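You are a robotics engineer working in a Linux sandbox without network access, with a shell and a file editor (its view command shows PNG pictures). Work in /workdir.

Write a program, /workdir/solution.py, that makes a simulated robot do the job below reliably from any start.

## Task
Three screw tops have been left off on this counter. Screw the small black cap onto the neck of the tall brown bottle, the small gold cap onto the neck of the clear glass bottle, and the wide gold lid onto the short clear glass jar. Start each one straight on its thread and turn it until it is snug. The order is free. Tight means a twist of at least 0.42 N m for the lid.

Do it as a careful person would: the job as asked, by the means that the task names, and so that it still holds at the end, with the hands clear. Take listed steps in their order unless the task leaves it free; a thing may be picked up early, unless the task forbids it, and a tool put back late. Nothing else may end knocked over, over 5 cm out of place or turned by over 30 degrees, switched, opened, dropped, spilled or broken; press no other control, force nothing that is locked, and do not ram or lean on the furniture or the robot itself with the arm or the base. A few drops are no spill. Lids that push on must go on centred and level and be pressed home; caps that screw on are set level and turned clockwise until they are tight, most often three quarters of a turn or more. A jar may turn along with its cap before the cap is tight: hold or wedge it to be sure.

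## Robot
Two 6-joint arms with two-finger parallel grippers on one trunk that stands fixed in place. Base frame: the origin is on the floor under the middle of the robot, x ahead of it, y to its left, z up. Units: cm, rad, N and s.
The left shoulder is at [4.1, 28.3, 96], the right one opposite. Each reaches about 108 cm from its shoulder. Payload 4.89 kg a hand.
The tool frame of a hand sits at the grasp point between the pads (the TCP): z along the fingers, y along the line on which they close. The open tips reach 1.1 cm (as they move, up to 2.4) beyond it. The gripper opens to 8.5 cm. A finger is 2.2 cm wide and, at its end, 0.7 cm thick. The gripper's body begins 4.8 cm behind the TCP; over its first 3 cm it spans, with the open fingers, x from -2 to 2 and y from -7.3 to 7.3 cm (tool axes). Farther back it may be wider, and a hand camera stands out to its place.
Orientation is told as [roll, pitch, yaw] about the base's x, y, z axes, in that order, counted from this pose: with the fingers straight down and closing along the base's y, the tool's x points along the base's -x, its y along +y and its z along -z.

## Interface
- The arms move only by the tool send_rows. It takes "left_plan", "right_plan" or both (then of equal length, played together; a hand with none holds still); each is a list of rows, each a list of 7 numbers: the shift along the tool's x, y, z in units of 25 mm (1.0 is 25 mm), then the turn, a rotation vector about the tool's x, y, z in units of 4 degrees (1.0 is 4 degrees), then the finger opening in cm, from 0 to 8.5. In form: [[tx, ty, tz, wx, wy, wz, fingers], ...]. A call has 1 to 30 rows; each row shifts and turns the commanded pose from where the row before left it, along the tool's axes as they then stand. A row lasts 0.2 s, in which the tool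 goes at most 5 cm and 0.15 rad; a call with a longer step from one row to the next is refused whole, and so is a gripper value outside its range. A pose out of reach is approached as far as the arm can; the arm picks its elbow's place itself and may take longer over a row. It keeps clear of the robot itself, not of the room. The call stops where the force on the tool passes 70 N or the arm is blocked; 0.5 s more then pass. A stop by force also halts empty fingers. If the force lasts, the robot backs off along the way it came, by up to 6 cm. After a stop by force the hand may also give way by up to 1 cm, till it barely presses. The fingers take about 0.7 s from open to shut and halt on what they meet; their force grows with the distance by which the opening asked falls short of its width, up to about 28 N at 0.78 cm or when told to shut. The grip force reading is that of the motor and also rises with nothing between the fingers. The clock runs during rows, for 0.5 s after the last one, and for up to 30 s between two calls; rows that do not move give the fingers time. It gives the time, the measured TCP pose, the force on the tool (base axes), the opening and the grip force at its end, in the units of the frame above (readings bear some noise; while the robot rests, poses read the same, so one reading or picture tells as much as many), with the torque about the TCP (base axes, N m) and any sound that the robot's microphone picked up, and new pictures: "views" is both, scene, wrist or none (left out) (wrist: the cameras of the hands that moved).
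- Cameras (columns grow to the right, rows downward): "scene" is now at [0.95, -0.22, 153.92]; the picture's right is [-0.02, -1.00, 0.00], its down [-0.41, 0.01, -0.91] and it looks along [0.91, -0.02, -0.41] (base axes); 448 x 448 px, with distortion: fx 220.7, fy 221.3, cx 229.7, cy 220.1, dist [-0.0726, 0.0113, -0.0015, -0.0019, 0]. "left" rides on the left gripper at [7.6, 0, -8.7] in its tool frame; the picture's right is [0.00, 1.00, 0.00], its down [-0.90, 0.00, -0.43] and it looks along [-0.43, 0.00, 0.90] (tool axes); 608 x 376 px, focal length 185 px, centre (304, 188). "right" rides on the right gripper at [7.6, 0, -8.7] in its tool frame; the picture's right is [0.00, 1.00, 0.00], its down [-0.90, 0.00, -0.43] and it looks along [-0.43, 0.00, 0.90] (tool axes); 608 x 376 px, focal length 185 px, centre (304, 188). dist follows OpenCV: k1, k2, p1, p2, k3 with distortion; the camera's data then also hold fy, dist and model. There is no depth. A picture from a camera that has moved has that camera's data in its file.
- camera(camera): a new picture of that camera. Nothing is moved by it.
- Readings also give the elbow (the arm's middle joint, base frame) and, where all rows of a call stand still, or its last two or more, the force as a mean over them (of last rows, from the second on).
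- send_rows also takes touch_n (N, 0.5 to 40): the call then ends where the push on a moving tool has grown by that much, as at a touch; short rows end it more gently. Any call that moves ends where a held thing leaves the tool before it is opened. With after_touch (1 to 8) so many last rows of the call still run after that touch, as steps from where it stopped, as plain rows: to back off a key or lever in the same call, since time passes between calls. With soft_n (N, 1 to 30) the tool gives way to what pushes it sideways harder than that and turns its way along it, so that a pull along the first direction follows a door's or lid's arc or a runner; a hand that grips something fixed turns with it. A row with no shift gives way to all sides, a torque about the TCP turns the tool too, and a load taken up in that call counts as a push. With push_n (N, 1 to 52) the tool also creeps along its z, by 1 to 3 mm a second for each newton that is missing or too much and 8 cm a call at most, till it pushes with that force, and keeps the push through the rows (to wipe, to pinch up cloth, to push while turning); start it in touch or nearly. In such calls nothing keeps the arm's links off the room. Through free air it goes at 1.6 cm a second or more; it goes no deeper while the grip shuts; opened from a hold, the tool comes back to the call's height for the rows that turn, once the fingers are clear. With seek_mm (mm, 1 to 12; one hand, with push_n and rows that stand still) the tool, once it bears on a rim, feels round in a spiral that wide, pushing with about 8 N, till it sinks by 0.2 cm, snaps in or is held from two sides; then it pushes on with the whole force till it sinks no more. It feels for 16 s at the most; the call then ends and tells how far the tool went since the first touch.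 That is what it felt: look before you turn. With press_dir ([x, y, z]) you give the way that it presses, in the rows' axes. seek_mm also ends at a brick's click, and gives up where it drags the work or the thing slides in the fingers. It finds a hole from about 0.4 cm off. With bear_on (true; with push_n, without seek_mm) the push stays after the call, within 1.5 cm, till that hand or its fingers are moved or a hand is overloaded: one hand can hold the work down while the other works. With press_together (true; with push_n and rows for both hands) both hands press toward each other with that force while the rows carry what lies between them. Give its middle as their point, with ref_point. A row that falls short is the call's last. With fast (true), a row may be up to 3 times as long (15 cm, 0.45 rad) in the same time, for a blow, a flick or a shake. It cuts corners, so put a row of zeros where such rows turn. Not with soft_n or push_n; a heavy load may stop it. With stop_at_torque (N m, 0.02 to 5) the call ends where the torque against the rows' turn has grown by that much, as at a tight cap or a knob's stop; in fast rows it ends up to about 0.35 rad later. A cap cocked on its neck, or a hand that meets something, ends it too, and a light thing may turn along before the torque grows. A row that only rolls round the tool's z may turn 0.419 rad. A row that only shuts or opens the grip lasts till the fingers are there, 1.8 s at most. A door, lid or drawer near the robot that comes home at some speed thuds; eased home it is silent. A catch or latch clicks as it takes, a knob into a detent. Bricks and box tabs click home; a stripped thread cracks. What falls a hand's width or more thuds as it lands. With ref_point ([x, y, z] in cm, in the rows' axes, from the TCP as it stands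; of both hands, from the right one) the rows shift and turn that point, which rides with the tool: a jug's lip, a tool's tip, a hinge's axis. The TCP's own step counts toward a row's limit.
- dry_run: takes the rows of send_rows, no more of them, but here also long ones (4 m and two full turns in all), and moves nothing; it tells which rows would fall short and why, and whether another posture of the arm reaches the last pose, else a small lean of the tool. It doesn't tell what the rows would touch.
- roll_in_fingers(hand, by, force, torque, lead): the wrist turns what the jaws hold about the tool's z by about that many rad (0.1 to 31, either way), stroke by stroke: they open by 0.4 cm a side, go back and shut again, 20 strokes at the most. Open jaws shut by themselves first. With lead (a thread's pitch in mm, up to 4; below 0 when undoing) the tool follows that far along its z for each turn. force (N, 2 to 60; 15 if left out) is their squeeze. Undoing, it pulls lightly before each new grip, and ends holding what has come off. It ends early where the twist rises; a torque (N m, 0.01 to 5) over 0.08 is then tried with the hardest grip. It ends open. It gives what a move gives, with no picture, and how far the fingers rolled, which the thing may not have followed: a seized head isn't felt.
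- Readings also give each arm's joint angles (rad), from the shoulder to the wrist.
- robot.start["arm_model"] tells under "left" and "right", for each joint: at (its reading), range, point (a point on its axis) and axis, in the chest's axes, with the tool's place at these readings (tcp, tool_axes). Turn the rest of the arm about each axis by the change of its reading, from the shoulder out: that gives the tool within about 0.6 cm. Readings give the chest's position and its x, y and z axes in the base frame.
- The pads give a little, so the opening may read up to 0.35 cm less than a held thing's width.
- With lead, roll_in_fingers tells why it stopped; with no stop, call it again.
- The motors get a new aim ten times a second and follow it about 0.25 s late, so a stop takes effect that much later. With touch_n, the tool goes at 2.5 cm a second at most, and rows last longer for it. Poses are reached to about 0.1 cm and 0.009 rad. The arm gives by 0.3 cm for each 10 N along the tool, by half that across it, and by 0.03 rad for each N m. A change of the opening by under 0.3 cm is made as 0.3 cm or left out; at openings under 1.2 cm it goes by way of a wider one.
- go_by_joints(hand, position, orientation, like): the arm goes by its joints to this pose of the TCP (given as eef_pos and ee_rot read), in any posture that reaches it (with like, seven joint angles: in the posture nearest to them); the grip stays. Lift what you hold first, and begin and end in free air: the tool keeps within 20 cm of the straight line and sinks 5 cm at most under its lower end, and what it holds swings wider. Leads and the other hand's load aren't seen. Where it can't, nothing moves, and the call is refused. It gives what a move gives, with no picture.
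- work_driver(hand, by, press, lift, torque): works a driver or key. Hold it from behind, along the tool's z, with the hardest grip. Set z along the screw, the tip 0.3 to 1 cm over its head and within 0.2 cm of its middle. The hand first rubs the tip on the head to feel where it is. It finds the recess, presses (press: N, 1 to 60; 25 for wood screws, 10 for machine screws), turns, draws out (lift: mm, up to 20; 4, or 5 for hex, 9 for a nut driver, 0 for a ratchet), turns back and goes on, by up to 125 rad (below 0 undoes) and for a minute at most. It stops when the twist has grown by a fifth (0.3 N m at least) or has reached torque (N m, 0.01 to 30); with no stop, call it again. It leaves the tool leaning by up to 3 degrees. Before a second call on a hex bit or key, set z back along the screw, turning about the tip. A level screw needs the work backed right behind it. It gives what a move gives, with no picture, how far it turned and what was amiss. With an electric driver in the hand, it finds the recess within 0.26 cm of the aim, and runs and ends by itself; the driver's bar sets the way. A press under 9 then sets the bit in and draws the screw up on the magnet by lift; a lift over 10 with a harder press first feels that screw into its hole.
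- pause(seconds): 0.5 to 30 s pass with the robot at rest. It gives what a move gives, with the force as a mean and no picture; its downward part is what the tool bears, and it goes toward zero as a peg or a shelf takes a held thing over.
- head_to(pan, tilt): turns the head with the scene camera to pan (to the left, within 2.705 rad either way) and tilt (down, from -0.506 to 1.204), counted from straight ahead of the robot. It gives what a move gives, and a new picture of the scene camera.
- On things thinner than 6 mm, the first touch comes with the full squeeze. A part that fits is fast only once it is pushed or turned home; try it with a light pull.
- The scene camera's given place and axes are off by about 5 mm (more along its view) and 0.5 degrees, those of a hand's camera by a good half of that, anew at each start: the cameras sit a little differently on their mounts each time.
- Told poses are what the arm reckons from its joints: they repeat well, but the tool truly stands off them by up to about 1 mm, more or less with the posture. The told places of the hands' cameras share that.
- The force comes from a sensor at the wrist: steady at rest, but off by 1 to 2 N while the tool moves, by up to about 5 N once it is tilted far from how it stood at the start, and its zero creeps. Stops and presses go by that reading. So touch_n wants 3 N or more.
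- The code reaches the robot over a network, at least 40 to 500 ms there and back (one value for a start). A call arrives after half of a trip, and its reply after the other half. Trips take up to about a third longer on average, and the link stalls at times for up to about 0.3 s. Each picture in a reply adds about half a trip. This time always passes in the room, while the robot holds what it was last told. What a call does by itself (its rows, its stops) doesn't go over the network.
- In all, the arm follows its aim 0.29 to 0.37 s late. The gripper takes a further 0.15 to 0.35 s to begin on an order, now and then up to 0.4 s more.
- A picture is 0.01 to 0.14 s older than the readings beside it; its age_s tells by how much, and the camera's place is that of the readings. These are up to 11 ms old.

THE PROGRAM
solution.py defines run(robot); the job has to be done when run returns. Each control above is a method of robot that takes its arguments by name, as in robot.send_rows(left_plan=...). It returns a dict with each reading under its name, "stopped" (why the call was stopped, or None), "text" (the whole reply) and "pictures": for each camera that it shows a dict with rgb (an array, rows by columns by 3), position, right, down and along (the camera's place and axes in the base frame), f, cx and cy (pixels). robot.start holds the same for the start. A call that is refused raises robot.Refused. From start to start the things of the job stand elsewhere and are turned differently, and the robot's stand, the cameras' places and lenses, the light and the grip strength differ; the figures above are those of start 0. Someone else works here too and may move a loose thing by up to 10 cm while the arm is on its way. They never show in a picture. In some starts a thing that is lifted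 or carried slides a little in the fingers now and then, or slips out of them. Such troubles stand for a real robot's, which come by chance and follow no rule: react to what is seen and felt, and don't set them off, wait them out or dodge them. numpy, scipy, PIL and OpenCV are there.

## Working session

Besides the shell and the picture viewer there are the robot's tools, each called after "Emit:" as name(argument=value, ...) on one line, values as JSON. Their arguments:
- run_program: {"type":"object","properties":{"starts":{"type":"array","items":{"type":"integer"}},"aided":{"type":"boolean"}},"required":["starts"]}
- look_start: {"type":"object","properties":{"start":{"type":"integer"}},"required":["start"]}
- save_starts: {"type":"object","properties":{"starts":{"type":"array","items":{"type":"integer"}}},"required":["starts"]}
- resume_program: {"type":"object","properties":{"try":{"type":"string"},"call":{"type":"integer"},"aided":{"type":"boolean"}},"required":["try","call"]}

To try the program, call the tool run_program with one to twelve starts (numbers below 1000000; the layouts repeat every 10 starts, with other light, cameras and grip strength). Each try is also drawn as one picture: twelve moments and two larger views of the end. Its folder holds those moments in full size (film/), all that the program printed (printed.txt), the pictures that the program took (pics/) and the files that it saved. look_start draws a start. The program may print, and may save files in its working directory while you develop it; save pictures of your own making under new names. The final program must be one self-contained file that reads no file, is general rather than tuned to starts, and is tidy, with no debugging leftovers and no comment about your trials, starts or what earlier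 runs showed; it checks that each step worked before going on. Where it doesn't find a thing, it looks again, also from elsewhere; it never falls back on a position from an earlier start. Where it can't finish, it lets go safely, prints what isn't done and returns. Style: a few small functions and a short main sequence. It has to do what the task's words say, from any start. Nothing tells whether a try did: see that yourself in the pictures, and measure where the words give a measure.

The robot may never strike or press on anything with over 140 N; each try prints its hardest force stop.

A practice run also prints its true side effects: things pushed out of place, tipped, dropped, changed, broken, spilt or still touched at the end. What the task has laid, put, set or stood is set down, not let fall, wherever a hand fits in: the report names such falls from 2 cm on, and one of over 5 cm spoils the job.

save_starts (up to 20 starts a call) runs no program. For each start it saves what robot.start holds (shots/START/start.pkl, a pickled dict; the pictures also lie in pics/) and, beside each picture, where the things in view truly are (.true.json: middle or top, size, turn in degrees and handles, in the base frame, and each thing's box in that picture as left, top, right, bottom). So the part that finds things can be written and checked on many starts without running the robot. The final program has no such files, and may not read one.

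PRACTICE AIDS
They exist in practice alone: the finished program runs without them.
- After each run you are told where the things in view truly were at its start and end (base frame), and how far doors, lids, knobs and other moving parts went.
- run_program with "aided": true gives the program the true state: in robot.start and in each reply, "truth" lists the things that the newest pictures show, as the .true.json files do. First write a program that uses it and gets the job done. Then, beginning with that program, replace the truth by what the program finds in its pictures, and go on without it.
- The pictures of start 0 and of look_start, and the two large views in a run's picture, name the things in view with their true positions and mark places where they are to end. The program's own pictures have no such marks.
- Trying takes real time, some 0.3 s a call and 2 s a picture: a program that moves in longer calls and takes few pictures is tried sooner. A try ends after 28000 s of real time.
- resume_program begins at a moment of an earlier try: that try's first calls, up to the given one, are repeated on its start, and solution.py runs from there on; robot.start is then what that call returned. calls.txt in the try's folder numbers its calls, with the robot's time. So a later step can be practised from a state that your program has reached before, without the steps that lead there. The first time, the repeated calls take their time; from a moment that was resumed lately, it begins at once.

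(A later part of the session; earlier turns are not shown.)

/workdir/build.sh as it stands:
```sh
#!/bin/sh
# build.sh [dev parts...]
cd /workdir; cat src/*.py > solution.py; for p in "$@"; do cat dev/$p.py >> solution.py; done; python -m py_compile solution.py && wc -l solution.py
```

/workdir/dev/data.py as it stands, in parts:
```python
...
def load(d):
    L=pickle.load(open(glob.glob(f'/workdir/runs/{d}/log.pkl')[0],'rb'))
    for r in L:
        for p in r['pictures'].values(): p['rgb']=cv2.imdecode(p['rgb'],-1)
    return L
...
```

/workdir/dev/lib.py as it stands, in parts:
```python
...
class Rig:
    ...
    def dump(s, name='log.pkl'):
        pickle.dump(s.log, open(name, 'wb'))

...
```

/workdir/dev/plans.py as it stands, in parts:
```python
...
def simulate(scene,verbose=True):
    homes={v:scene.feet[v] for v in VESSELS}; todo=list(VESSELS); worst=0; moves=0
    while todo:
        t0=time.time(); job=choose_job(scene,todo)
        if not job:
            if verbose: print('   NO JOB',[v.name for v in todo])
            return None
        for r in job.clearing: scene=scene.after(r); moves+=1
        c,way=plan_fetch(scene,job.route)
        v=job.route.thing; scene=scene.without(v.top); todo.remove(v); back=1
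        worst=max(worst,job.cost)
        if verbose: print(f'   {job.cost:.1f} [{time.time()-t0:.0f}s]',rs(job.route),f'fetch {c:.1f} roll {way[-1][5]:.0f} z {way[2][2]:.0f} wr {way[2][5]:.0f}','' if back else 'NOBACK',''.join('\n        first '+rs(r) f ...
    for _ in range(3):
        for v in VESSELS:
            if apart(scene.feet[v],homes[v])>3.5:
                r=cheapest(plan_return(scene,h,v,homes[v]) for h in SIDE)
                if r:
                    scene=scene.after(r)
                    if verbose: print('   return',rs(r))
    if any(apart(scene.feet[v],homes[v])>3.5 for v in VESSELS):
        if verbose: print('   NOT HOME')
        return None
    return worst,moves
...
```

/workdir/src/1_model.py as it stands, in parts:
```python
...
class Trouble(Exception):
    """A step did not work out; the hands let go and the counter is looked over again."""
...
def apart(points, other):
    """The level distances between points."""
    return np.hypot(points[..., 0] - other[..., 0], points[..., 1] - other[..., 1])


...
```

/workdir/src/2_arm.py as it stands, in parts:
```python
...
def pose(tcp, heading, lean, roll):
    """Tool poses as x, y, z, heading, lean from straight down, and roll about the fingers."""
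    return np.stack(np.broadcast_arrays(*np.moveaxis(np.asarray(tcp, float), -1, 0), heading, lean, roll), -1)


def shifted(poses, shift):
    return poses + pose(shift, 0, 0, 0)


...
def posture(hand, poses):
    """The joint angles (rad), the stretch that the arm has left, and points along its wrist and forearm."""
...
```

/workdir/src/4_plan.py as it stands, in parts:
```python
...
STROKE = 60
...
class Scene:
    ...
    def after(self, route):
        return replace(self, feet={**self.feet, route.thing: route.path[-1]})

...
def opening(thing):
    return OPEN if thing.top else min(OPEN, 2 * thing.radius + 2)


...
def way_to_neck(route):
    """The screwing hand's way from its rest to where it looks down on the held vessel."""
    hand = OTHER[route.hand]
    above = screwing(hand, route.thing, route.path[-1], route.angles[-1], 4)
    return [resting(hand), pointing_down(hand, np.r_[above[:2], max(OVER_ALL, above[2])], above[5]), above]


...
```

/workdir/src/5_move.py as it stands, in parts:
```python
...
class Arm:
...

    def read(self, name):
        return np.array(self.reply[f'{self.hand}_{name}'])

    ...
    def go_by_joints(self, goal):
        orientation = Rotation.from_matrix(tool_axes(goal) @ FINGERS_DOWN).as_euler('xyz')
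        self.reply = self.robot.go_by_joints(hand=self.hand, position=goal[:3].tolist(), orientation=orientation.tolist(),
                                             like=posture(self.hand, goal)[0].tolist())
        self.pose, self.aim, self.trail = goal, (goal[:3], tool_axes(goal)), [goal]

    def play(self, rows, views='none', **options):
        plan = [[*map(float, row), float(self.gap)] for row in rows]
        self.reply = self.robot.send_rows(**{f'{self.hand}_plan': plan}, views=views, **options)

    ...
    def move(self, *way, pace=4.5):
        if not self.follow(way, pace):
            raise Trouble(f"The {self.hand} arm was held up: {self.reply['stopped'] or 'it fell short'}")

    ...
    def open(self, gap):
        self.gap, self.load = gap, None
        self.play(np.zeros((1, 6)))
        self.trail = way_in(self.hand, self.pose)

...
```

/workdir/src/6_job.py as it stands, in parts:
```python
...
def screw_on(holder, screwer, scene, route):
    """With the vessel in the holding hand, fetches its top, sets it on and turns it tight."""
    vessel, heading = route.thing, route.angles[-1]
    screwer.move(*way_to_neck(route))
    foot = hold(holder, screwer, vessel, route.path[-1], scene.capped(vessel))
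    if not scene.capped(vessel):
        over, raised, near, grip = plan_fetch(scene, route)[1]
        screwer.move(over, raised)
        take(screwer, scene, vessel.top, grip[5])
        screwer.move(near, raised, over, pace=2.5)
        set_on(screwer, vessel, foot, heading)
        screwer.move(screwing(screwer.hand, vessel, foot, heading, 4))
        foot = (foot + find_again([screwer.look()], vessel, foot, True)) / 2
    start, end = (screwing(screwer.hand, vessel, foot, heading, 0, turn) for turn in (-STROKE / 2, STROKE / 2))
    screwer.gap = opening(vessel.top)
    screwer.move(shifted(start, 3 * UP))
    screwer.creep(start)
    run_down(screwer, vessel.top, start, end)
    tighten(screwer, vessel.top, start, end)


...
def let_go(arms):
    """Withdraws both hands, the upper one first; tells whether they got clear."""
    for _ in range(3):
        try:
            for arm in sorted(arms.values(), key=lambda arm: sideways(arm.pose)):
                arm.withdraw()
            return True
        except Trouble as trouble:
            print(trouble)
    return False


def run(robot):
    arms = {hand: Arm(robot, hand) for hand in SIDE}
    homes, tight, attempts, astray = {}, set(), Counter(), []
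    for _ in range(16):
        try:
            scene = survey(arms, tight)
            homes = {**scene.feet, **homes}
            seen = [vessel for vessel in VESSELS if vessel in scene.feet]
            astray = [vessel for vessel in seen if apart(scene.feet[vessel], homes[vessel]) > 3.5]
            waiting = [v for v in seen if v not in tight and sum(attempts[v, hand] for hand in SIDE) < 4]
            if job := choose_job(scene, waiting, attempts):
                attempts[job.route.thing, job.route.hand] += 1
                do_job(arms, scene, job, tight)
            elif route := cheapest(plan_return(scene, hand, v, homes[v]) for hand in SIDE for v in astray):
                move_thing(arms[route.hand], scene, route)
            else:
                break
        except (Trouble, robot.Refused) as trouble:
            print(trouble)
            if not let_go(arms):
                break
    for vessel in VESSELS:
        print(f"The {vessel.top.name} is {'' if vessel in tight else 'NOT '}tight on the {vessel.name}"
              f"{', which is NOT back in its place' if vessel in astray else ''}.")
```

```bash
cd /workdir && python - <<'EOF'
s=open('src/5_move.py').read()
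s=s.replace('''    def read(self, name):
        return np.array''','''    def call(self, control, **arguments):
        try:
            self.reply = control(**arguments)
        except self.robot.Refused as refusal:
            raise Trouble(f'The {self.hand} arm refused a move: {refusal}') from None

    def read(self, name):
        return np.array''')
s=s.replace('''        self.reply = self.robot.go_by_joints(hand=self.hand, position=goal[:3].tolist(), orientation=orientation.tolist(),
                                             like=posture(self.hand, goal)[0].tolist())
''','''        self.call(self.robot.go_by_joints, hand=self.hand, position=goal[:3].tolist(), orientation=orientation.tolist(),
                  like=posture(self.hand, goal)[0].tolist())
''')
s=s.replace("self.reply = self.robot.send_rows(**{f'{self.hand}_plan': plan}, views=views, **options)","self.call(self.robot.send_rows, **{f'{self.hand}_plan': plan}, views=views, **options)")
open('src/5_move.py','w').write(s)
s=open('src/6_job.py').read()
s=s.replace("except (Trouble, robot.Refused) as trouble","except Trouble as trouble")
s=s.replace('''    screwer.gap = opening(vessel.top)
    screwer.move(shifted(start''','''    screwer.move(shifted(start''')
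s=s.replace('''    screwer.move(*way_to_neck(route))
''','''    screwer.gap = opening(vessel.top)
    screwer.move(*way_to_neck(route))
''')
open('src/6_job.py','w').write(s)
EOF
cat > dev/wrap.py <<'EOF'


# ================= dev wrapper (not part of the final program)
import pickle, traceback, sys, time
np.set_printoptions(precision=2, suppress=True, linewidth=220)
SIZE = {6.2: 'brown bottle', 6.6: 'clear bottle', 8.0: 'jar', 3.4: 'black cap', 4.0: 'gold cap', 6.8: 'gold lid'}
LOG, TRUE, NOTES, CALLS, CLOCK, ARMS = [], {}, [], [], [0], []


def rs(r):
    return f"{r.hand} {r.thing.name} a={r.angles[0]:.0f}/{r.angles[-1]:.0f} {r.path[0][:2].round(0)}->{r.path[-1][:2].round(0)}"


def note(*a):
    a = [round(float(x), 2) if isinstance(x, (float, np.floating)) else x for x in a]
    NOTES.append(f'[{CLOCK[0]:.0f} c{len(CALLS)} #{len(LOG) - 1}] ' + ' '.join(map(str, a)))


class Spy:
    def __init__(self, robot):
        self.robot, self.start = robot, robot.start
    def __getattr__(self, name):
        if name == 'Refused':
            return self.robot.Refused
        def call(**kw):
            r = getattr(self.robot, name)(**kw)
            CLOCK[0] = r.get('clock', CLOCK[0])
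            h = kw.get('hand') or ('left' if 'left_plan' in kw else 'right')
            st = [f.name for f in traceback.extract_stack()[:-1] if f.name not in ('call', 'play', 'send', 'follow', '<genexpr>', 'run', '<module>', 'inner')]
            CALLS.append(f"{len(CALLS) + 1} {CLOCK[0]:.1f} {h[0]} {'/'.join(st[-3:])} n={len(kw.get(h + '_plan', []))} {np.array(r[h + '_eef_pos'])} F{np.array(r[h + '_wrist_force'])} "
                         f"T{np.array(r[h + '_ft_torque'])} g{r[h + '_finger_gap']} {r['stopped'] or ''}")
            seen = {}
            for t in r.get('truth', []):
                if t['name'] in ('lid', 'almond oil bottle', 'gift bottle', 'empty salt jar') and r.get('pictures'):
                    seen[SIZE[t['size'][0]]] = np.array([*t['centre'][:2], t['foot_top_z'][0], t['tilt'], t['yaw']])
            TRUE.update(seen)
            if r.get('stopped') and 'as much as was asked' not in r['stopped'] and 'torque grew' not in r['stopped'] and 'seek_mm' not in kw:
                note('STOP', name, r['stopped'])
            extra = [l for l in r['text'].split('\n') if l and not l.startswith(('left', 'right', 'chest', 'head pan', 'clock', 'stopped in'))]
            if extra and not r.get('pictures'): note('TEXT', extra)
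            if r.get('pictures'):
                pics = {k: {**p, 'rgb': cv2.imencode('.png', p['rgb'])[1]} for k, p in r['pictures'].items()}
                LOG.append({**{k: v for k, v in r.items() if k not in ('truth', 'text')}, 'pictures': pics, 'true': dict(TRUE), 'seen': list(seen),
                            'from': st[-3:], 'ctx': {a.hand: (a.load and a.load.name, a.pose.copy(), a.mount) for a in ARMS}})
            return r
        return call


def spy_on(name, after, owner=None):
    inner_ = getattr(owner, name) if owner else globals()[name]
    def inner(*a, **k):
        result = inner_(*a, **k)
        after(result, *a, **k)
        return result
    setattr(owner, name, inner) if owner else globals().__setitem__(name, inner)


def err(name, foot):
    return (foot - TRUE[name][:3])[:2] if name in TRUE else ''


def on_fit(result, views, thing, foot, capped=False, span=1.5, **k):
    if span == 0.15:
        LOG[-1]['ask'] = (thing.name, foot.copy(), bool(capped))
        note('see', LOG[-1]['from'][-2], thing.name, 'capped' * bool(capped), foot[:2], result[0], 'err', err(thing.name, foot), TRUE.get(thing.top.name, '') if capped else '')
    elif 'axes' in k:
        v = views[0]
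        note('held', thing.name, (result[1] - v.tcp) @ v.tool, result[0], 'true', (TRUE[thing.name][:3] - v.tcp) @ v.tool if TRUE else '')


spy_on('__init__', lambda _, arm, *a: ARMS.append(arm), Arm)
spy_on('fit', on_fit)
spy_on('calibrate', lambda m, v: note('mount', m))
spy_on('survey', lambda s, *a: note('SURVEY', s.edge, ' '.join(f'{t.name} {f[:2].round(1)}' + (f'({apart(f, TRUE[t.name]):.1f})' if t.name in TRUE else '') for t, f in s.feet.items())))
spy_on('choose_job', lambda j, *a: note('JOB', j and f'{j.cost:.0f} ' + '; '.join(map(rs, [*j.clearing, j.route]))))
spy_on('move_thing', lambda _, arm, scene, route: note('moved', rs(route)))
spy_on('press', lambda _, arm, f, **k: note('press', k, arm.pose[:3], 'over seat', arm.pose[2] - sys._getframe(2).f_locals['seat'][2], arm.read('wrist_force'), (arm.reply['stopped'] or '')[30:60]), Arm)
spy_on('stroke', lambda free, arm, top, start, end, t: free or note('bound at', sys._getframe(2).f_locals.get('count', 0) * STROKE + arm.pose[5] - start[5]))
spy_on('open', lambda _, arm, gap: sys._getframe(2).f_code.co_name == 'tighten' and note('twist', sys._getframe(2).f_locals['twist'], 'at', arm.pose[5] - sys._getframe(2).f_locals['start'][5]), Arm)
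_print = print
def print(*a):
    note('SAID', *a); _print(*a)

_run = run
def run(robot):
    try:
        _run(Spy(robot))
    except Exception:
        note('CRASH', traceback.format_exc())
        _print(traceback.format_exc()[-600:])
    finally:
        open('notes.txt', 'w').write('\n'.join(NOTES) + '\n')
        open('trace.txt', 'w').write('\n'.join(CALLS) + '\n')
        pickle.dump(LOG, open('log.pkl', 'wb'))
EOF
./build.sh wrap; cd dev; sed -i 's/choose_job(scene,todo)/choose_job(scene,todo,Counter())/; s/z {way\[2\]\[2\]:.0f} wr {way\[2\]\[5\]:.0f}/z {way[0][2]:.0f} wr {way[0][5]:.0f}/' plans.py draw.py; time (python plans.py 02468 > o0 & python plans.py 13579 > o1; wait); cat o0 o1
```

```text
1139 solution.py
layout 0
   3.0 [2s] l clear bottle a=-35/-35 [ 82. -15.]->[ 81. -12.] n=3 c=1.3 fetch 1.8 roll -135 z 106 wr -133  
   18.8 [6s] r brown bottle a=15/30 [95. 10.]->[80.  8.] n=14 c=8.4 fetch 3.3 roll 135 z 112 wr 135  
        first l gold lid a=30/30 [81.  3.]->[80. -3.] n=5 c=3.1
   29.7 [8s] l jar a=-20/-20 [84. 29.]->[78.  5.] n=17 c=23.7 fetch 6.0 roll 90 z 101 wr -136  
layout 2
   2.0 [2s] l clear bottle a=-35/-35 [ 81. -13.]->[ 81. -12.] n=2 c=0.9 fetch 1.1 roll -135 z 106 wr -132  
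   21.5 [7s] r brown bottle a=20/30 [97.  2.]->[79.  8.] n=15 c=11.0 fetch 2.7 roll 150 z 112 wr 134  
        first l gold lid a=30/30 [81.  3.]->[80. -3.] n=5 c=3.8
   24.5 [7s] l jar a=-20/-20 [86. 28.]->[78.  5.] n=16 c=18.5 fetch 6.0 roll -120 z 101 wr -136  
layout 4
   3.7 [2s] l clear bottle a=-35/-40 [ 86. -21.]->[ 82. -22.] n=5 c=2.8 fetch 0.9 roll -105 z 106 wr -135  
   13.3 [8s] r brown bottle a=35/35 [72. 18.]->[73. 18.] n=2 c=4.5 fetch 8.8 roll -135 z 112 wr 136  
   22.8 [8s] l jar a=-10/-20 [83. 20.]->[76.  5.] n=13 c=4.7 fetch 1.4 roll -120 z 101 wr -135  
        first r brown bottle a=25/25 [72. 18.]->[91.  7.] n=17 c=6.7
   return r brown bottle a=25/25 [91.  7.]->[72. 18.] n=17 c=17.4
layout 6
   2.8 [2s] l clear bottle a=-40/-40 [ 82. -22.]->[ 84. -21.] n=2 c=1.7 fetch 1.1 roll -105 z 106 wr -134  
   38.5 [14s] r brown bottle a=30/35 [ 97. -14.]->[83. 16.] n=22 c=10.6 fetch 3.9 roll 105 z 112 wr 136  
        first r clear bottle a=0/0 [ 82. -22.]->[ 85. -36.] n=11 c=2.4
        first l black cap a=-30/-30 [87.  8.]->[82. 28.] n=14 c=7.5
   17.8 [2s] l jar a=-20/-30 [94. 18.]->[84. -7.] n=20 c=7.0 fetch 2.2 roll -150 z 101 wr -135  
        first r gold lid a=45/45 [86. -7.]->[ 84. -20.] n=10 c=4.7
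   return r clear bottle a=0/0 [ 85. -36.]->[ 82. -22.] n=11 c=4.2
layout 8
   2.3 [2s] l clear bottle a=-35/-35 [ 83. -15.]->[ 82. -15.] n=2 c=0.7 fetch 1.6 roll -150 z 106 wr -135  
   21.1 [9s] r jar a=40/40 [84. 25.]->[82. 23.] n=2 c=3.8 fetch 4.6 roll 15 z 112 wr 136  
        first l gold lid a=15/15 [81. -2.]->[88. 10.] n=9 c=8.7
   26.4 [7s] r brown bottle a=30/30 [96. -9.]->[78.  3.] n=13 c=10.8 fetch 3.7 roll 120 z 112 wr 131  
        first r clear bottle a=5/5 [ 83. -15.]->[ 83. -31.] n=12 c=2.0
   return r clear bottle a=5/5 [ 83. -31.]->[ 83. -15.] n=12 c=1.9
layout 1
   2.1 [3s] l clear bottle a=-35/-35 [ 83. -18.]->[ 82. -16.] n=2 c=0.9 fetch 1.3 roll -135 z 106 wr -136  
   13.5 [10s] r brown bottle a=30/30 [92. 12.]->[77.  5.] n=11 c=10.3 fetch 3.2 roll 150 z 112 wr 132  
   22.3 [15s] l jar a=-20/-25 [79. 26.]->[79. -2.] n=21 c=5.8 fetch 3.6 roll 90 z 101 wr -136  
        first r gold lid a=90/90 [81. -2.]->[88. -8.] n=6 c=9.0
layout 3
   1.8 [2s] l clear bottle a=-35/-35 [ 80. -11.]->[ 80. -11.] n=1 c=0.7 fetch 1.1 roll -135 z 106 wr -132  
   17.0 [9s] r jar a=45/45 [78. 30.]->[80. 28.] n=2 c=6.0 fetch 1.7 roll 150 z 101 wr 135  
        first l gold lid a=30/30 [81.  3.]->[88. 15.] n=9 c=5.3
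   25.1 [5s] r brown bottle a=25/30 [102.   0.]->[79.  8.] n=17 c=10.4 fetch 3.0 roll 135 z 112 wr 135  
        first r clear bottle a=10/10 [ 80. -11.]->[ 83. -23.] n=9 c=1.7
   return r clear bottle a=10/10 [ 83. -23.]->[ 80. -11.] n=9 c=1.7
layout 5
   19.3 [17s] l jar a=-15/-30 [86. 19.]->[81. -8.] n=22 c=10.6 fetch 1.4 roll -150 z 101 wr -135  
        first r gold lid a=90/90 [81. -7.]->[ 81. -22.] n=11 c=3.3
   22.4 [14s] r brown bottle a=30/30 [99.  3.]->[80.  9.] n=14 c=5.8 fetch 4.8 roll -105 z 112 wr 135  
        first l black cap a=-120/-120 [82.  8.]->[80. -6.] n=10 c=7.7
   41.0 [7s] r clear bottle a=5/30 [ 79. -42.]->[80.  7.] n=39 c=9.4 fetch 3.5 roll 30 z 106 wr 134  
        first r gold cap a=75/75 [ 82. -33.]->[79. -2.] n=22 c=5.1
        first l gold cap a=-30/-30 [79. -2.]->[78. 20.] n=15 c=15.0
layout 7
   1.4 [2s] l clear bottle a=-35/-35 [ 80. -14.]->[ 80. -14.] n=1 c=0.5 fetch 0.9 roll -105 z 106 wr -134  
   14.5 [12s] r brown bottle a=25/25 [88.  9.]->[73.  4.] n=11 c=10.3 fetch 4.2 roll 150 z 112 wr 136  
   9.6 [1s] l jar a=-15/-20 [82. 22.]->[74. 10.] n=10 c=6.9 fetch 2.7 roll -135 z 101 wr -131  
layout 9
   11.3 [2s] l clear bottle a=0/-35 [91. -7.]->[ 82. -15.] n=12 c=10.1 fetch 1.1 roll -150 z 106 wr -135  
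   24.4 [30s] l jar a=-20/-25 [84. 24.]->[81. -1.] n=19 c=13.2 fetch 2.1 roll -150 z 101 wr -135  
        first r gold lid a=0/0 [81. -2.]->[ 80. -16.] n=10 c=5.1
   19.4 [4s] r brown bottle a=20/25 [97.  8.]->[77.  3.] n=15 c=16.0 fetch 3.4 roll 120 z 112 wr 136  
real	2m14.235s
user	3m36.582s
sys	0m1.749s
```

Emit:
run_program(starts=[40,41,42,43,44,45,46,47,48,49], aided=true)

```text
start 40: the program ran to its end; ended at 875 s after 411 calls; force stops 0; side effects: none; picture: runs/013_start40/film.png
truly, at the start (base frame, cm): almond oil bottle middle [94.7, 9.5, 97.4], turned 118.0 degrees; gift bottle middle [82.1, -14.8, 94.4], turned -129.0 degrees; empty salt jar middle [84.3, 29.4, 92.1], turned -104.0 degrees
truly, at the end (base frame, cm): almond oil bottle middle [94.7, 9.5, 97.4], turned 118.0 degrees; gift bottle middle [82.2, -14.7, 94.4], turned -129.0 degrees; empty salt jar middle [84.3, 29.5, 92.1], turned -104.0 degrees; lid middle [84.3, 29.5, 95.9], turned 88.0 degrees; lid middle [82.2, -14.7, 100.4], turned 93.0 degrees; salt scoop middle [82.0, 52.0, 90.1], turned -90.0 degrees; lid middle [79.0, -22.5, 88.8], turned -29.0 degrees; stirring stick middle [80.0, -62.0, 88.4], turned -90.0 degrees
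truly, parts that move: lotion keg pump slides from 0 (shut) to 25 (open) mm: -0 at the start, -0 to -0 on the way, -0 at the end; essence drawer slides from 0 (shut) to 360 (open) mm: 0 at the start, 0 to 0 on the way, 0 at the end; mould drawer slides from 0 (shut) to 360 (open) mm: 0 at the start, 0 to 0 on the way, 0 at the end
The clear bottle is not where it was.
The brown bottle is not where it was.
The brown bottle is not where it was.
The brown bottle is not where it was.
The brown bottle is not where it was.
The black cap is NOT tight on the brown bottle.
The gold cap is tight on the clear bottle.
The gold lid is tight on the jar.

start 41: the program ran to its end; ended at 603 s after 300 calls; force stops 0; side effects: none; picture: runs/013_start41/film.png
truly, at the start (base frame, cm): almond oil bottle middle [92.3, 12.3, 97.4], turned 65.0 degrees; gift bottle middle [83.1, -18.0, 94.4], turned 112.0 degrees; empty salt jar middle [79.4, 26.5, 92.1], turned 162.0 degrees
truly, at the end (base frame, cm): almond oil bottle middle [92.5, 12.2, 97.4], turned 66.0 degrees; gift bottle middle [83.2, -18.1, 94.4], turned 112.0 degrees; empty salt jar middle [79.7, 26.4, 92.1], turned 162.0 degrees; lid middle [79.7, 26.4, 95.9], turned -28.0 degrees; lid middle [83.2, -18.1, 100.4], turned 108.0 degrees; salt scoop middle [82.0, 47.0, 90.1], turned -90.0 degrees; lid middle [92.5, 12.2, 106.4], turned 112.0 degrees
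truly, parts that move: lotion keg pump slides from 0 (shut) to 25 (open) mm: -0 at the start, -0 to -0 on the way, -0 at the end; essence drawer slides from 0 (shut) to 360 (open) mm: 0 at the start, 0 to 0 on the way, 0 at the end; mould drawer slides from 0 (shut) to 360 (open) mm: 0 at the start, 0 to 0 on the way, 0 at the end
The black cap is tight on the brown bottle.
The gold cap is tight on the clear bottle.
The gold lid is tight on the jar.

start 42: the program ran to its end; ended at 725 s after 357 calls; force stops 0; side effects: none; picture: runs/013_start42/film.png
truly, at the start (base frame, cm): almond oil bottle middle [96.9, 1.8, 97.4], turned -100.0 degrees; gift bottle middle [80.6, -13.1, 94.4], turned 171.0 degrees; empty salt jar middle [85.6, 27.8, 92.1], turned 33.0 degrees
truly, at the end (base frame, cm): almond oil bottle middle [96.9, 1.8, 97.4], turned -100.0 degrees; gift bottle middle [80.6, -13.2, 94.4], turned 170.0 degrees; empty salt jar middle [85.9, 27.8, 92.1], turned 33.0 degrees; lid middle [85.9, 27.8, 95.9], turned 165.0 degrees; lid middle [80.6, -13.2, 100.4], turned 105.0 degrees; salt scoop middle [82.0, 52.0, 90.1], turned -90.0 degrees; stirring stick middle [80.0, -62.0, 88.4], turned -90.0 degrees
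truly, parts that move: lotion keg pump slides from 0 (shut) to 25 (open) mm: -0 at the start, -0 to -0 on the way, -0 at the end; essence drawer slides from 0 (shut) to 360 (open) mm: 0 at the start, 0 to 0 on the way, 0 at the end; mould drawer slides from 0 (shut) to 360 (open) mm: 0 at the start, 0 to 0 on the way, 0 at the end
The clear bottle is not where it was.
The black cap is tight on the brown bottle.
The gold cap is tight on the clear bottle.
The gold lid is tight on the jar.

start 43: the program ran to its end; ended at 726 s after 337 calls; force stops 0; side effects: none; picture: runs/013_start43/film.png
truly, at the start (base frame, cm): almond oil bottle middle [101.9, 0.4, 97.4], turned 8.0 degrees; gift bottle middle [80.4, -10.6, 94.4], turned 149.0 degrees; empty salt jar middle [78.1, 29.7, 92.1], turned 106.0 degrees
truly, at the end (base frame, cm): almond oil bottle middle [102.0, 0.3, 97.4], turned 8.0 degrees; gift bottle middle [80.6, -10.6, 94.4], turned 147.0 degrees; empty salt jar middle [78.2, 29.7, 92.1], turned 106.0 degrees; lid middle [78.2, 29.7, 95.9], turned 137.0 degrees; salt scoop middle [82.0, 52.0, 90.1], turned -90.0 degrees; lid middle [80.6, -10.6, 100.4], turned 88.0 degrees; stirring stick middle [80.0, -62.0, 88.4], turned -90.0 degrees
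truly, parts that move: lotion keg pump slides from 0 (shut) to 25 (open) mm: -0 at the start, -0 to -0 on the way, -0 at the end; essence drawer slides from 0 (shut) to 360 (open) mm: 0 at the start, 0 to 0 on the way, 0 at the end; mould drawer slides from 0 (shut) to 360 (open) mm: 0 at the start, 0 to 0 on the way, 0 at the end
The black cap is tight on the brown bottle.
The gold cap is tight on the clear bottle.
The gold lid is tight on the jar.

start 44: the program ran to its end; ended at 765 s after 335 calls; force stops 0; side effects: none; picture: runs/013_start44/film.png
truly, at the start (base frame, cm): almond oil bottle middle [71.9, 17.7, 97.4], turned 178.0 degrees; gift bottle middle [86.3, -20.9, 94.4], turned 35.0 degrees; empty salt jar middle [83.0, 20.4, 92.1], turned -166.0 degrees
truly, at the end (base frame, cm): almond oil bottle middle [72.3, 17.8, 97.4], turned 178.0 degrees; gift bottle middle [86.4, -21.1, 94.4], turned 35.0 degrees; empty salt jar middle [83.1, 20.3, 92.1], turned -168.0 degrees; lid middle [72.3, 17.8, 106.4], turned -164.0 degrees; salt scoop middle [77.0, 42.0, 90.1], turned -90.0 degrees; lid middle [86.4, -21.1, 100.4], turned 144.0 degrees; lid middle [83.1, 20.3, 95.9], turned 136.0 degrees; mixing cup middle [93.8, -36.0, 92.0], turned 0.0 degrees
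truly, parts that move: lotion keg pump slides from 0 (shut) to 25 (open) mm: -0 at the start, -0 to -0 on the way, -0 at the end; essence drawer slides from 0 (shut) to 360 (open) mm: 0 at the start, 0 to 0 on the way, 0 at the end; mould drawer slides from 0 (shut) to 360 (open) mm: 0 at the start, 0 to 0 on the way, 0 at the end
The black cap is tight on the brown bottle.
The gold cap is tight on the clear bottle.
The gold lid is tight on the jar.

start 45: the program ran to its end; ended at 999 s after 432 calls; force stops 0; side effects: none; picture: runs/013_start45/film.png
truly, at the start (base frame, cm): almond oil bottle middle [99.1, 2.9, 97.4], turned 176.0 degrees; gift bottle middle [78.6, -42.2, 94.4], turned 29.0 degrees; empty salt jar middle [85.8, 18.8, 92.1], turned -117.0 degrees; stock room light switch middle [41.0, 77.2, 115.0], turned to 7.0 degrees (shut -7.0, open 7.0); lid middle [82.0, -33.0, 88.8], turned 0.0 degrees
truly, at the end (base frame, cm): almond oil bottle middle [99.1, 2.9, 97.4], turned 176.0 degrees; gift bottle middle [78.9, -42.3, 94.4], turned 26.0 degrees; empty salt jar middle [86.2, 18.8, 92.1], turned -117.0 degrees; lid middle [78.9, -42.3, 100.4], turned 3.0 degrees; salt scoop middle [82.0, 42.0, 90.1], turned -90.0 degrees; lid middle [86.2, 18.8, 95.9], turned 96.0 degrees
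truly, parts that move: stock room light switch turns from -7 (shut) to 7 (open) degrees: 7 at the start, 7 to 7 on the way, 7 at the end; lotion keg pump slides from 0 (shut) to 25 (open) mm: -0 at the start, -0 to -0 on the way, -0 at the end; essence drawer slides from 0 (shut) to 360 (open) mm: 0 at the start, 0 to 0 on the way, 0 at the end; mould drawer slides from 0 (shut) to 360 (open) mm: 0 at the start, 0 to 0 on the way, 0 at the end
The brown bottle is not where it was.
The clear bottle is not where it was.
The black cap is tight on the brown bottle.
The gold cap is tight on the clear bottle.
The gold lid is tight on the jar.

start 46: the program ran to its end; ended at 946 s after 435 calls; force stops 0; side effects: none; picture: runs/013_start46/film.png
truly, at the start (base frame, cm): almond oil bottle middle [96.8, -13.9, 97.4], turned -62.0 degrees; gift bottle middle [82.3, -22.2, 94.4], turned 97.0 degrees; empty salt jar middle [94.4, 18.1, 92.1], turned 159.0 degrees
truly, at the end (base frame, cm): almond oil bottle middle [96.8, -13.9, 97.4], turned -62.0 degrees; gift bottle middle [82.4, -22.3, 94.4], turned 97.0 degrees; empty salt jar middle [95.0, 17.9, 92.1], turned 147.0 degrees; lid middle [82.4, -22.3, 100.4], turned 92.0 degrees; lid middle [82.2, 29.0, 88.8], turned 14.0 degrees; salt scoop middle [87.0, 42.0, 90.1], turned -90.0 degrees
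truly, parts that move: lotion keg pump slides from 0 (shut) to 25 (open) mm: -0 at the start, -0 to -0 on the way, -0 at the end; essence drawer slides from 0 (shut) to 360 (open) mm: 0 at the start, 0 to 0 on the way, 0 at the end; mould drawer slides from 0 (shut) to 360 (open) mm: 0 at the start, 0 to 0 on the way, 0 at the end
The brown bottle is not where it was.
The brown bottle is not where it was.
The right arm was held up: it fell short
The brown bottle is not where it was.
The brown bottle is not where it was.
The black cap is NOT tight on the brown bottle.
The gold cap is tight on the clear bottle.
The gold lid is tight on the jar.

start 47: the program ran to its end; ended at 611 s after 290 calls; force stops 0; side effects: none; picture: runs/013_start47/film.png
truly, at the start (base frame, cm): almond oil bottle middle [88.3, 8.7, 97.4], turned 90.0 degrees; gift bottle middle [79.5, -14.2, 94.4], turned -114.0 degrees; empty salt jar middle [81.6, 22.3, 92.1], turned -48.0 degrees
truly, at the end (base frame, cm): almond oil bottle middle [88.3, 8.7, 97.4], turned 93.0 degrees; gift bottle middle [79.5, -14.2, 94.4], turned -113.0 degrees; empty salt jar middle [81.6, 22.2, 92.1], turned -51.0 degrees; salt scoop middle [77.0, 47.0, 90.1], turned -90.0 degrees; lid middle [81.6, 22.2, 95.9], turned 154.0 degrees; lid middle [79.5, -14.2, 100.4], turned 138.0 degrees; stirring stick middle [75.0, -67.0, 88.4], turned -90.0 degrees; lid middle [88.3, 8.7, 106.4], turned 96.0 degrees; dye pot middle [86.0, -63.0, 92.3], turned 0.0 degrees
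truly, parts that move: lotion keg pump slides from 0 (shut) to 25 (open) mm: -0 at the start, -0 to -0 on the way, -0 at the end; essence drawer slides from 0 (shut) to 360 (open) mm: 0 at the start, 0 to 0 on the way, 0 at the end; mould drawer slides from 0 (shut) to 360 (open) mm: 0 at the start, 0 to 0 on the way, 0 at the end
The black cap is tight on the brown bottle.
The gold cap is tight on the clear bottle.
The gold lid is tight on the jar.

start 48: the program ran to its end; ended at 960 s after 431 calls; force stops 0; side effects: none; picture: runs/013_start48/film.png
truly, at the start (base frame, cm): almond oil bottle middle [95.6, -8.7, 97.4], turned 62.0 degrees; gift bottle middle [83.0, -14.7, 94.4], turned 50.0 degrees; empty salt jar middle [83.9, 24.6, 92.1], turned 3.0 degrees
truly, at the end (base frame, cm): almond oil bottle middle [95.7, -8.9, 97.4], turned 67.0 degrees; gift bottle middle [83.2, -14.8, 94.4], turned 49.0 degrees; empty salt jar middle [83.5, 24.2, 92.1], turned -5.0 degrees; lid middle [83.5, 24.2, 95.9], turned -19.0 degrees; salt scoop middle [82.0, 47.0, 90.1], turned -90.0 degrees; lid middle [83.2, -14.8, 100.4], turned 89.0 degrees
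truly, parts that move: lotion keg pump slides from 0 (shut) to 25 (open) mm: -0 at the start, -0 to -0 on the way, -0 at the end; essence drawer slides from 0 (shut) to 360 (open) mm: 0 at the start, 0 to 0 on the way, 0 at the end; mould drawer slides from 0 (shut) to 360 (open) mm: 0 at the start, 0 to 0 on the way, 0 at the end
The brown bottle is not where it was.
The brown bottle is not where it was.
The black cap is tight on the brown bottle.
The gold cap is tight on the clear bottle.
The gold lid is tight on the jar.

start 49: the program ran to its end; ended at 625 s after 299 calls; force stops 0; side effects: none; picture: runs/013_start49/film.png
truly, at the start (base frame, cm): almond oil bottle middle [96.8, 7.6, 97.4], turned 164.0 degrees; gift bottle middle [91.2, -7.2, 94.4], turned -117.0 degrees; empty salt jar middle [84.0, 24.3, 92.1], turned -46.0 degrees
truly, at the end (base frame, cm): almond oil bottle middle [96.9, 7.6, 97.4], turned 164.0 degrees; gift bottle middle [91.4, -7.1, 94.4], turned -116.0 degrees; empty salt jar middle [84.4, 24.4, 92.1], turned -45.0 degrees; lid middle [84.4, 24.4, 95.9], turned 93.0 degrees; salt scoop middle [82.0, 47.0, 90.1], turned -90.0 degrees
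truly, parts that move: lotion keg pump slides from 0 (shut) to 25 (open) mm: -0 at the start, -0 to -0 on the way, -0 at the end; essence drawer slides from 0 (shut) to 360 (open) mm: 0 at the start, 0 to 0 on the way, 0 at the end; mould drawer slides from 0 (shut) to 360 (open) mm: 0 at the start, 0 to 0 on the way, 0 at the end
The black cap is tight on the brown bottle.
The gold cap is tight on the clear bottle.
The gold lid is tight on the jar.
```

```bash
cd /workdir && ls && ls runs | tail -30 && cat runs/013_start40/notes.txt
```

```text
__pycache__
build.sh
dev
pics
runs
shots
solution.py
src
start0
009_start21
009_start22
009_start23
009_start24
009_start25
009_start26
009_start27
009_start28
009_start29
010_start30
011_start30
012_start31
012_start32
012_start33
012_start34
012_start35
012_start36
012_start37
012_start38
012_start39
013_start40
013_start41
013_start42
013_start43
013_start44
013_start45
013_start46
013_start47
013_start48
013_start49
[15 c10 #2] mount [-0.24  0.06 -0.39 -0.17  0.04 -0.09]
[29 c18 #5] mount [-0.13  0.05  0.06  0.04  0.01 -0.04]
[29 c18 #5] SURVEY 72.5 gold lid [80.8  3. ](0.2) gold cap [ 81.8 -23. ](0.2) black cap [81.9 18. ](0.1) brown bottle [94.4 10. ](0.6) clear bottle [ 82.1 -14.8](0.1) jar [84.2 29.4](0.1)
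[29 c18 #5] JOB 2 left clear bottle a=-35/-35 [ 82. -15.]->[ 81. -12.]
[42 c21 #6] see take clear bottle  [ 82.17 -14.83] 0.35 err [ 0.07 -0.03] 
[48 c23 #7] see take clear bottle  [ 82.17 -14.83] 0.35 err [ 0.07 -0.03] 
[54 c25 #8] see take clear bottle  [ 82.17 -14.83] -0.08 err [-8.23 -0.63] 
[54 c25 #8] SAID The clear bottle is not where it was.
[88 c46 #14] SURVEY 72.5 gold lid [80.9  3. ](0.1) gold cap [ 81.9 -23. ](0.1) black cap [81.9 18. ](0.1) brown bottle [94.1 10. ](0.8) clear bottle [ 90.4 -14.1](0.1) jar [84.3 29.4](0.0)
[88 c46 #14] JOB 8 left clear bottle a=-30/-30 [ 90. -14.]->[ 80. -10.]
[102 c49 #15] see take clear bottle  [ 90.51 -14.21] 0.31 err [ 0.11 -0.01] 
[107 c51 #16] see take clear bottle  [ 90.51 -14.17] 0.32 err [0.11 0.03] 
[113 c53 #17] see take clear bottle  [ 90.47 -14.17] 0.38 err [0.07 0.03] 
[138 c64 #18] see hold clear bottle  [79.91 -9.57] 0.51 err [0.01 0.03] 
[141 c66 #19] see take gold cap  [ 82.47 -23.05] 0.44 err [ 0.47 -0.05] 
[148 c68 #20] see take gold cap  [ 81.99 -23.05] 0.55 err [-0.01 -0.05] 
[160 c74 #21] held gold cap [-0.14  0.    2.65] 0.61 true [ 0.06 -0.04  2.67]
[168 c79 #21] press {} [ 79.96  -9.58 102.49] over seat 0.04 [-2.8 -0.6  6.5] 
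[172 c82 #22] see screw_on clear bottle capped [79.83 -9.57] 0.4 err [-0.07  0.03] [79.9 -9.6 99.8  0.  -4. ]
[217 c104 #22] bound at 253.33
[225 c110 #22] twist 0.58 at 13.0
[273 c135 #28] SURVEY 72.5 gold lid [80.9  3. ](0.1) black cap [81.9 18. ](0.1) brown bottle [94.4 10. ](0.6) clear bottle [ 90.4 -14. ](0.1) jar [84.2 29.3](0.1)
[273 c135 #28] JOB 13 left gold lid a=-15/-15 [81.  3.]->[79. -3.]; right brown bottle a=30/30 [94. 10.]->[78.  8.]
[285 c137 #29] see take gold lid  [80.87  2.95] 0.66 err [-0.13 -0.05] 
[295 c140 #30] see take gold lid  [80.87  2.99] 0.68 err [-0.13 -0.01] 
[312 c149 #30] moved left gold lid a=-15/-15 [81.  3.]->[79. -3.]
[322 c152 #31] see take brown bottle  [94.79  9.51] 0.18 err [0.09 0.01] 
[322 c152 #31] SAID The brown bottle is not where it was.
[359 c173 #37] SURVEY 72.5 gold lid [79.3 -2.9](0.1) black cap [81.9 18. ](0.1) brown bottle [94.3 10. ](0.6) clear bottle [ 90.4 -14.1](0.1) jar [84.2 29.4](0.1)
[359 c173 #37] JOB 12 right brown bottle a=30/30 [94. 10.]->[78.  8.]
[373 c176 #38] see take brown bottle  [94.83  9.39] 0.17 err [ 0.13 -0.11] 
[373 c176 #38] SAID The brown bottle is not where it was.
[410 c197 #44] SURVEY 72.5 gold lid [79.4 -2.9](0.1) black cap [81.9 18. ](0.1) brown bottle [94.1 10. ](0.8) clear bottle [ 90.4 -14.1](0.1) jar [84.2 29.3](0.1)
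[410 c197 #44] JOB 27 right gold lid a=30/30 [79. -3.]->[ 79. -18.]; left jar a=-20/-25 [84. 29.]->[80. -2.]
[432 c199 #45] see take gold lid  [79.27 -2.93] 0.64 err [-0.13 -0.03] 
[442 c202 #46] see take gold lid  [79.31 -2.93] 0.67 err [-0.09 -0.03] 
[460 c211 #46] moved right gold lid a=30/30 [79. -3.]->[ 79. -18.]
[469 c214 #47] see take jar  [84.33 29.41] 0.44 err [0.03 0.01] 
[475 c216 #48] see take jar  [84.33 29.41] 0.52 err [0.03 0.01] 
[481 c218 #49] see take jar  [84.33 29.41] 0.53 err [0.03 0.01] 
[511 c230 #50] see hold jar  [79.77 -2.11] 0.55 err [ 0.07 -0.01] 
[515 c232 #51] see take gold lid  [ 79.43 -17.93] 0.61 err [ 0.03 -0.13] 
[519 c234 #52] see take gold lid  [ 79.47 -17.89] 0.58 err [ 0.07 -0.09] 
[531 c240 #53] held gold lid [-0.09  0.    2.02] 0.6 true [-0.04 -0.06  2.  ]
[539 c245 #53] press {} [79.84 -2.13 97.47] over seat 0.05 [ 1.1 -2.2  5.7] 
[543 c248 #54] see screw_on jar capped [79.61 -1.99] 0.35 err [-0.19  0.11] [ 79.8  -2.1  95.4   0.  -18. ]
[588 c270 #54] bound at 253.33
[596 c276 #54] twist 0.59 at 11.5
[650 c302 #60] SURVEY 72.5 black cap [81.9 18. ](0.1) brown bottle [94.5  9.9](0.4) clear bottle [ 90.4 -14.1](0.1) jar [84.2 29.4](0.2)
[650 c302 #60] JOB 23 left black cap a=-60/-60 [82. 18.]->[77.  4.]; right black cap a=30/30 [77.  4.]->[ 79. -23.]; left brown bottle a=-25/-30 [95. 10.]->[ 78. -10.]
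[658 c304 #61] see take black cap  [81.99 17.91] 0.67 err [-0.01 -0.09] 
[667 c307 #62] see take black cap  [81.99 17.95] 0.66 err [-0.01 -0.05] 
[686 c316 #62] moved left black cap a=-60/-60 [82. 18.]->[77.  4.]
[690 c318 #63] see take black cap  [77.33  4.49] 0.66 err [-0.07 -0.01] 
[699 c321 #64] see take black cap  [77.33  4.49] 0.65 err [-0.07 -0.01] 
[720 c330 #64] moved right black cap a=30/30 [77.  4.]->[ 79. -23.]
[730 c333 #65] see take brown bottle  [94.75  9.51] 0.13 err [0.05 0.01] 
[730 c333 #65] SAID The brown bottle is not where it was.
[764 c354 #71] SURVEY 72.5 black cap [ 79.  -22.5](0.1) brown bottle [94.4 10. ](0.6) clear bottle [ 90.4 -14.1](0.1) jar [84.2 29.4](0.2)
[764 c354 #71] JOB 12 left brown bottle a=-25/-30 [94. 10.]->[ 78. -10.]
[773 c357 #72] see take brown bottle  [94.79  9.43] 0.1 err [ 0.09 -0.07] 
[773 c357 #72] SAID The brown bottle is not where it was.
[806 c378 #78] SURVEY 72.5 black cap [ 79.  -22.4](0.1) brown bottle [94.4 10. ](0.6) clear bottle [ 90.4 -14. ](0.1) jar [84.2 29.4](0.2)
[806 c378 #78] JOB None
[817 c381 #79] see take clear bottle capped [ 90.57 -14.17] 0.44 err [ 0.07 -0.07] [ 90.5 -14.1  99.6   0.   94. ]
[823 c383 #80] see take clear bottle capped [ 90.41 -14.17] 0.47 err [-0.09 -0.07] [ 90.5 -14.1  99.6   0.   94. ]
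[829 c385 #81] see take clear bottle capped [ 90.41 -14.17] 0.38 err [-0.09 -0.07] [ 90.5 -14.1  99.6   0.   94. ]
[848 c394 #81] moved right clear bottle a=5/5 [ 90. -14.]->[ 82. -15.]
[875 c411 #87] SURVEY 72.5 black cap [ 78.9 -22.5](0.1) brown bottle [94.2 10. ](0.7) clear bottle [ 82.2 -14.6](0.1) jar [84.2 29.4](0.2)
[875 c411 #87] JOB None
[875 c411 #87] SAID The black cap is NOT tight on the brown bottle.
[875 c411 #87] SAID The gold cap is tight on the clear bottle.
[875 c411 #87] SAID The gold lid is tight on the jar.
```

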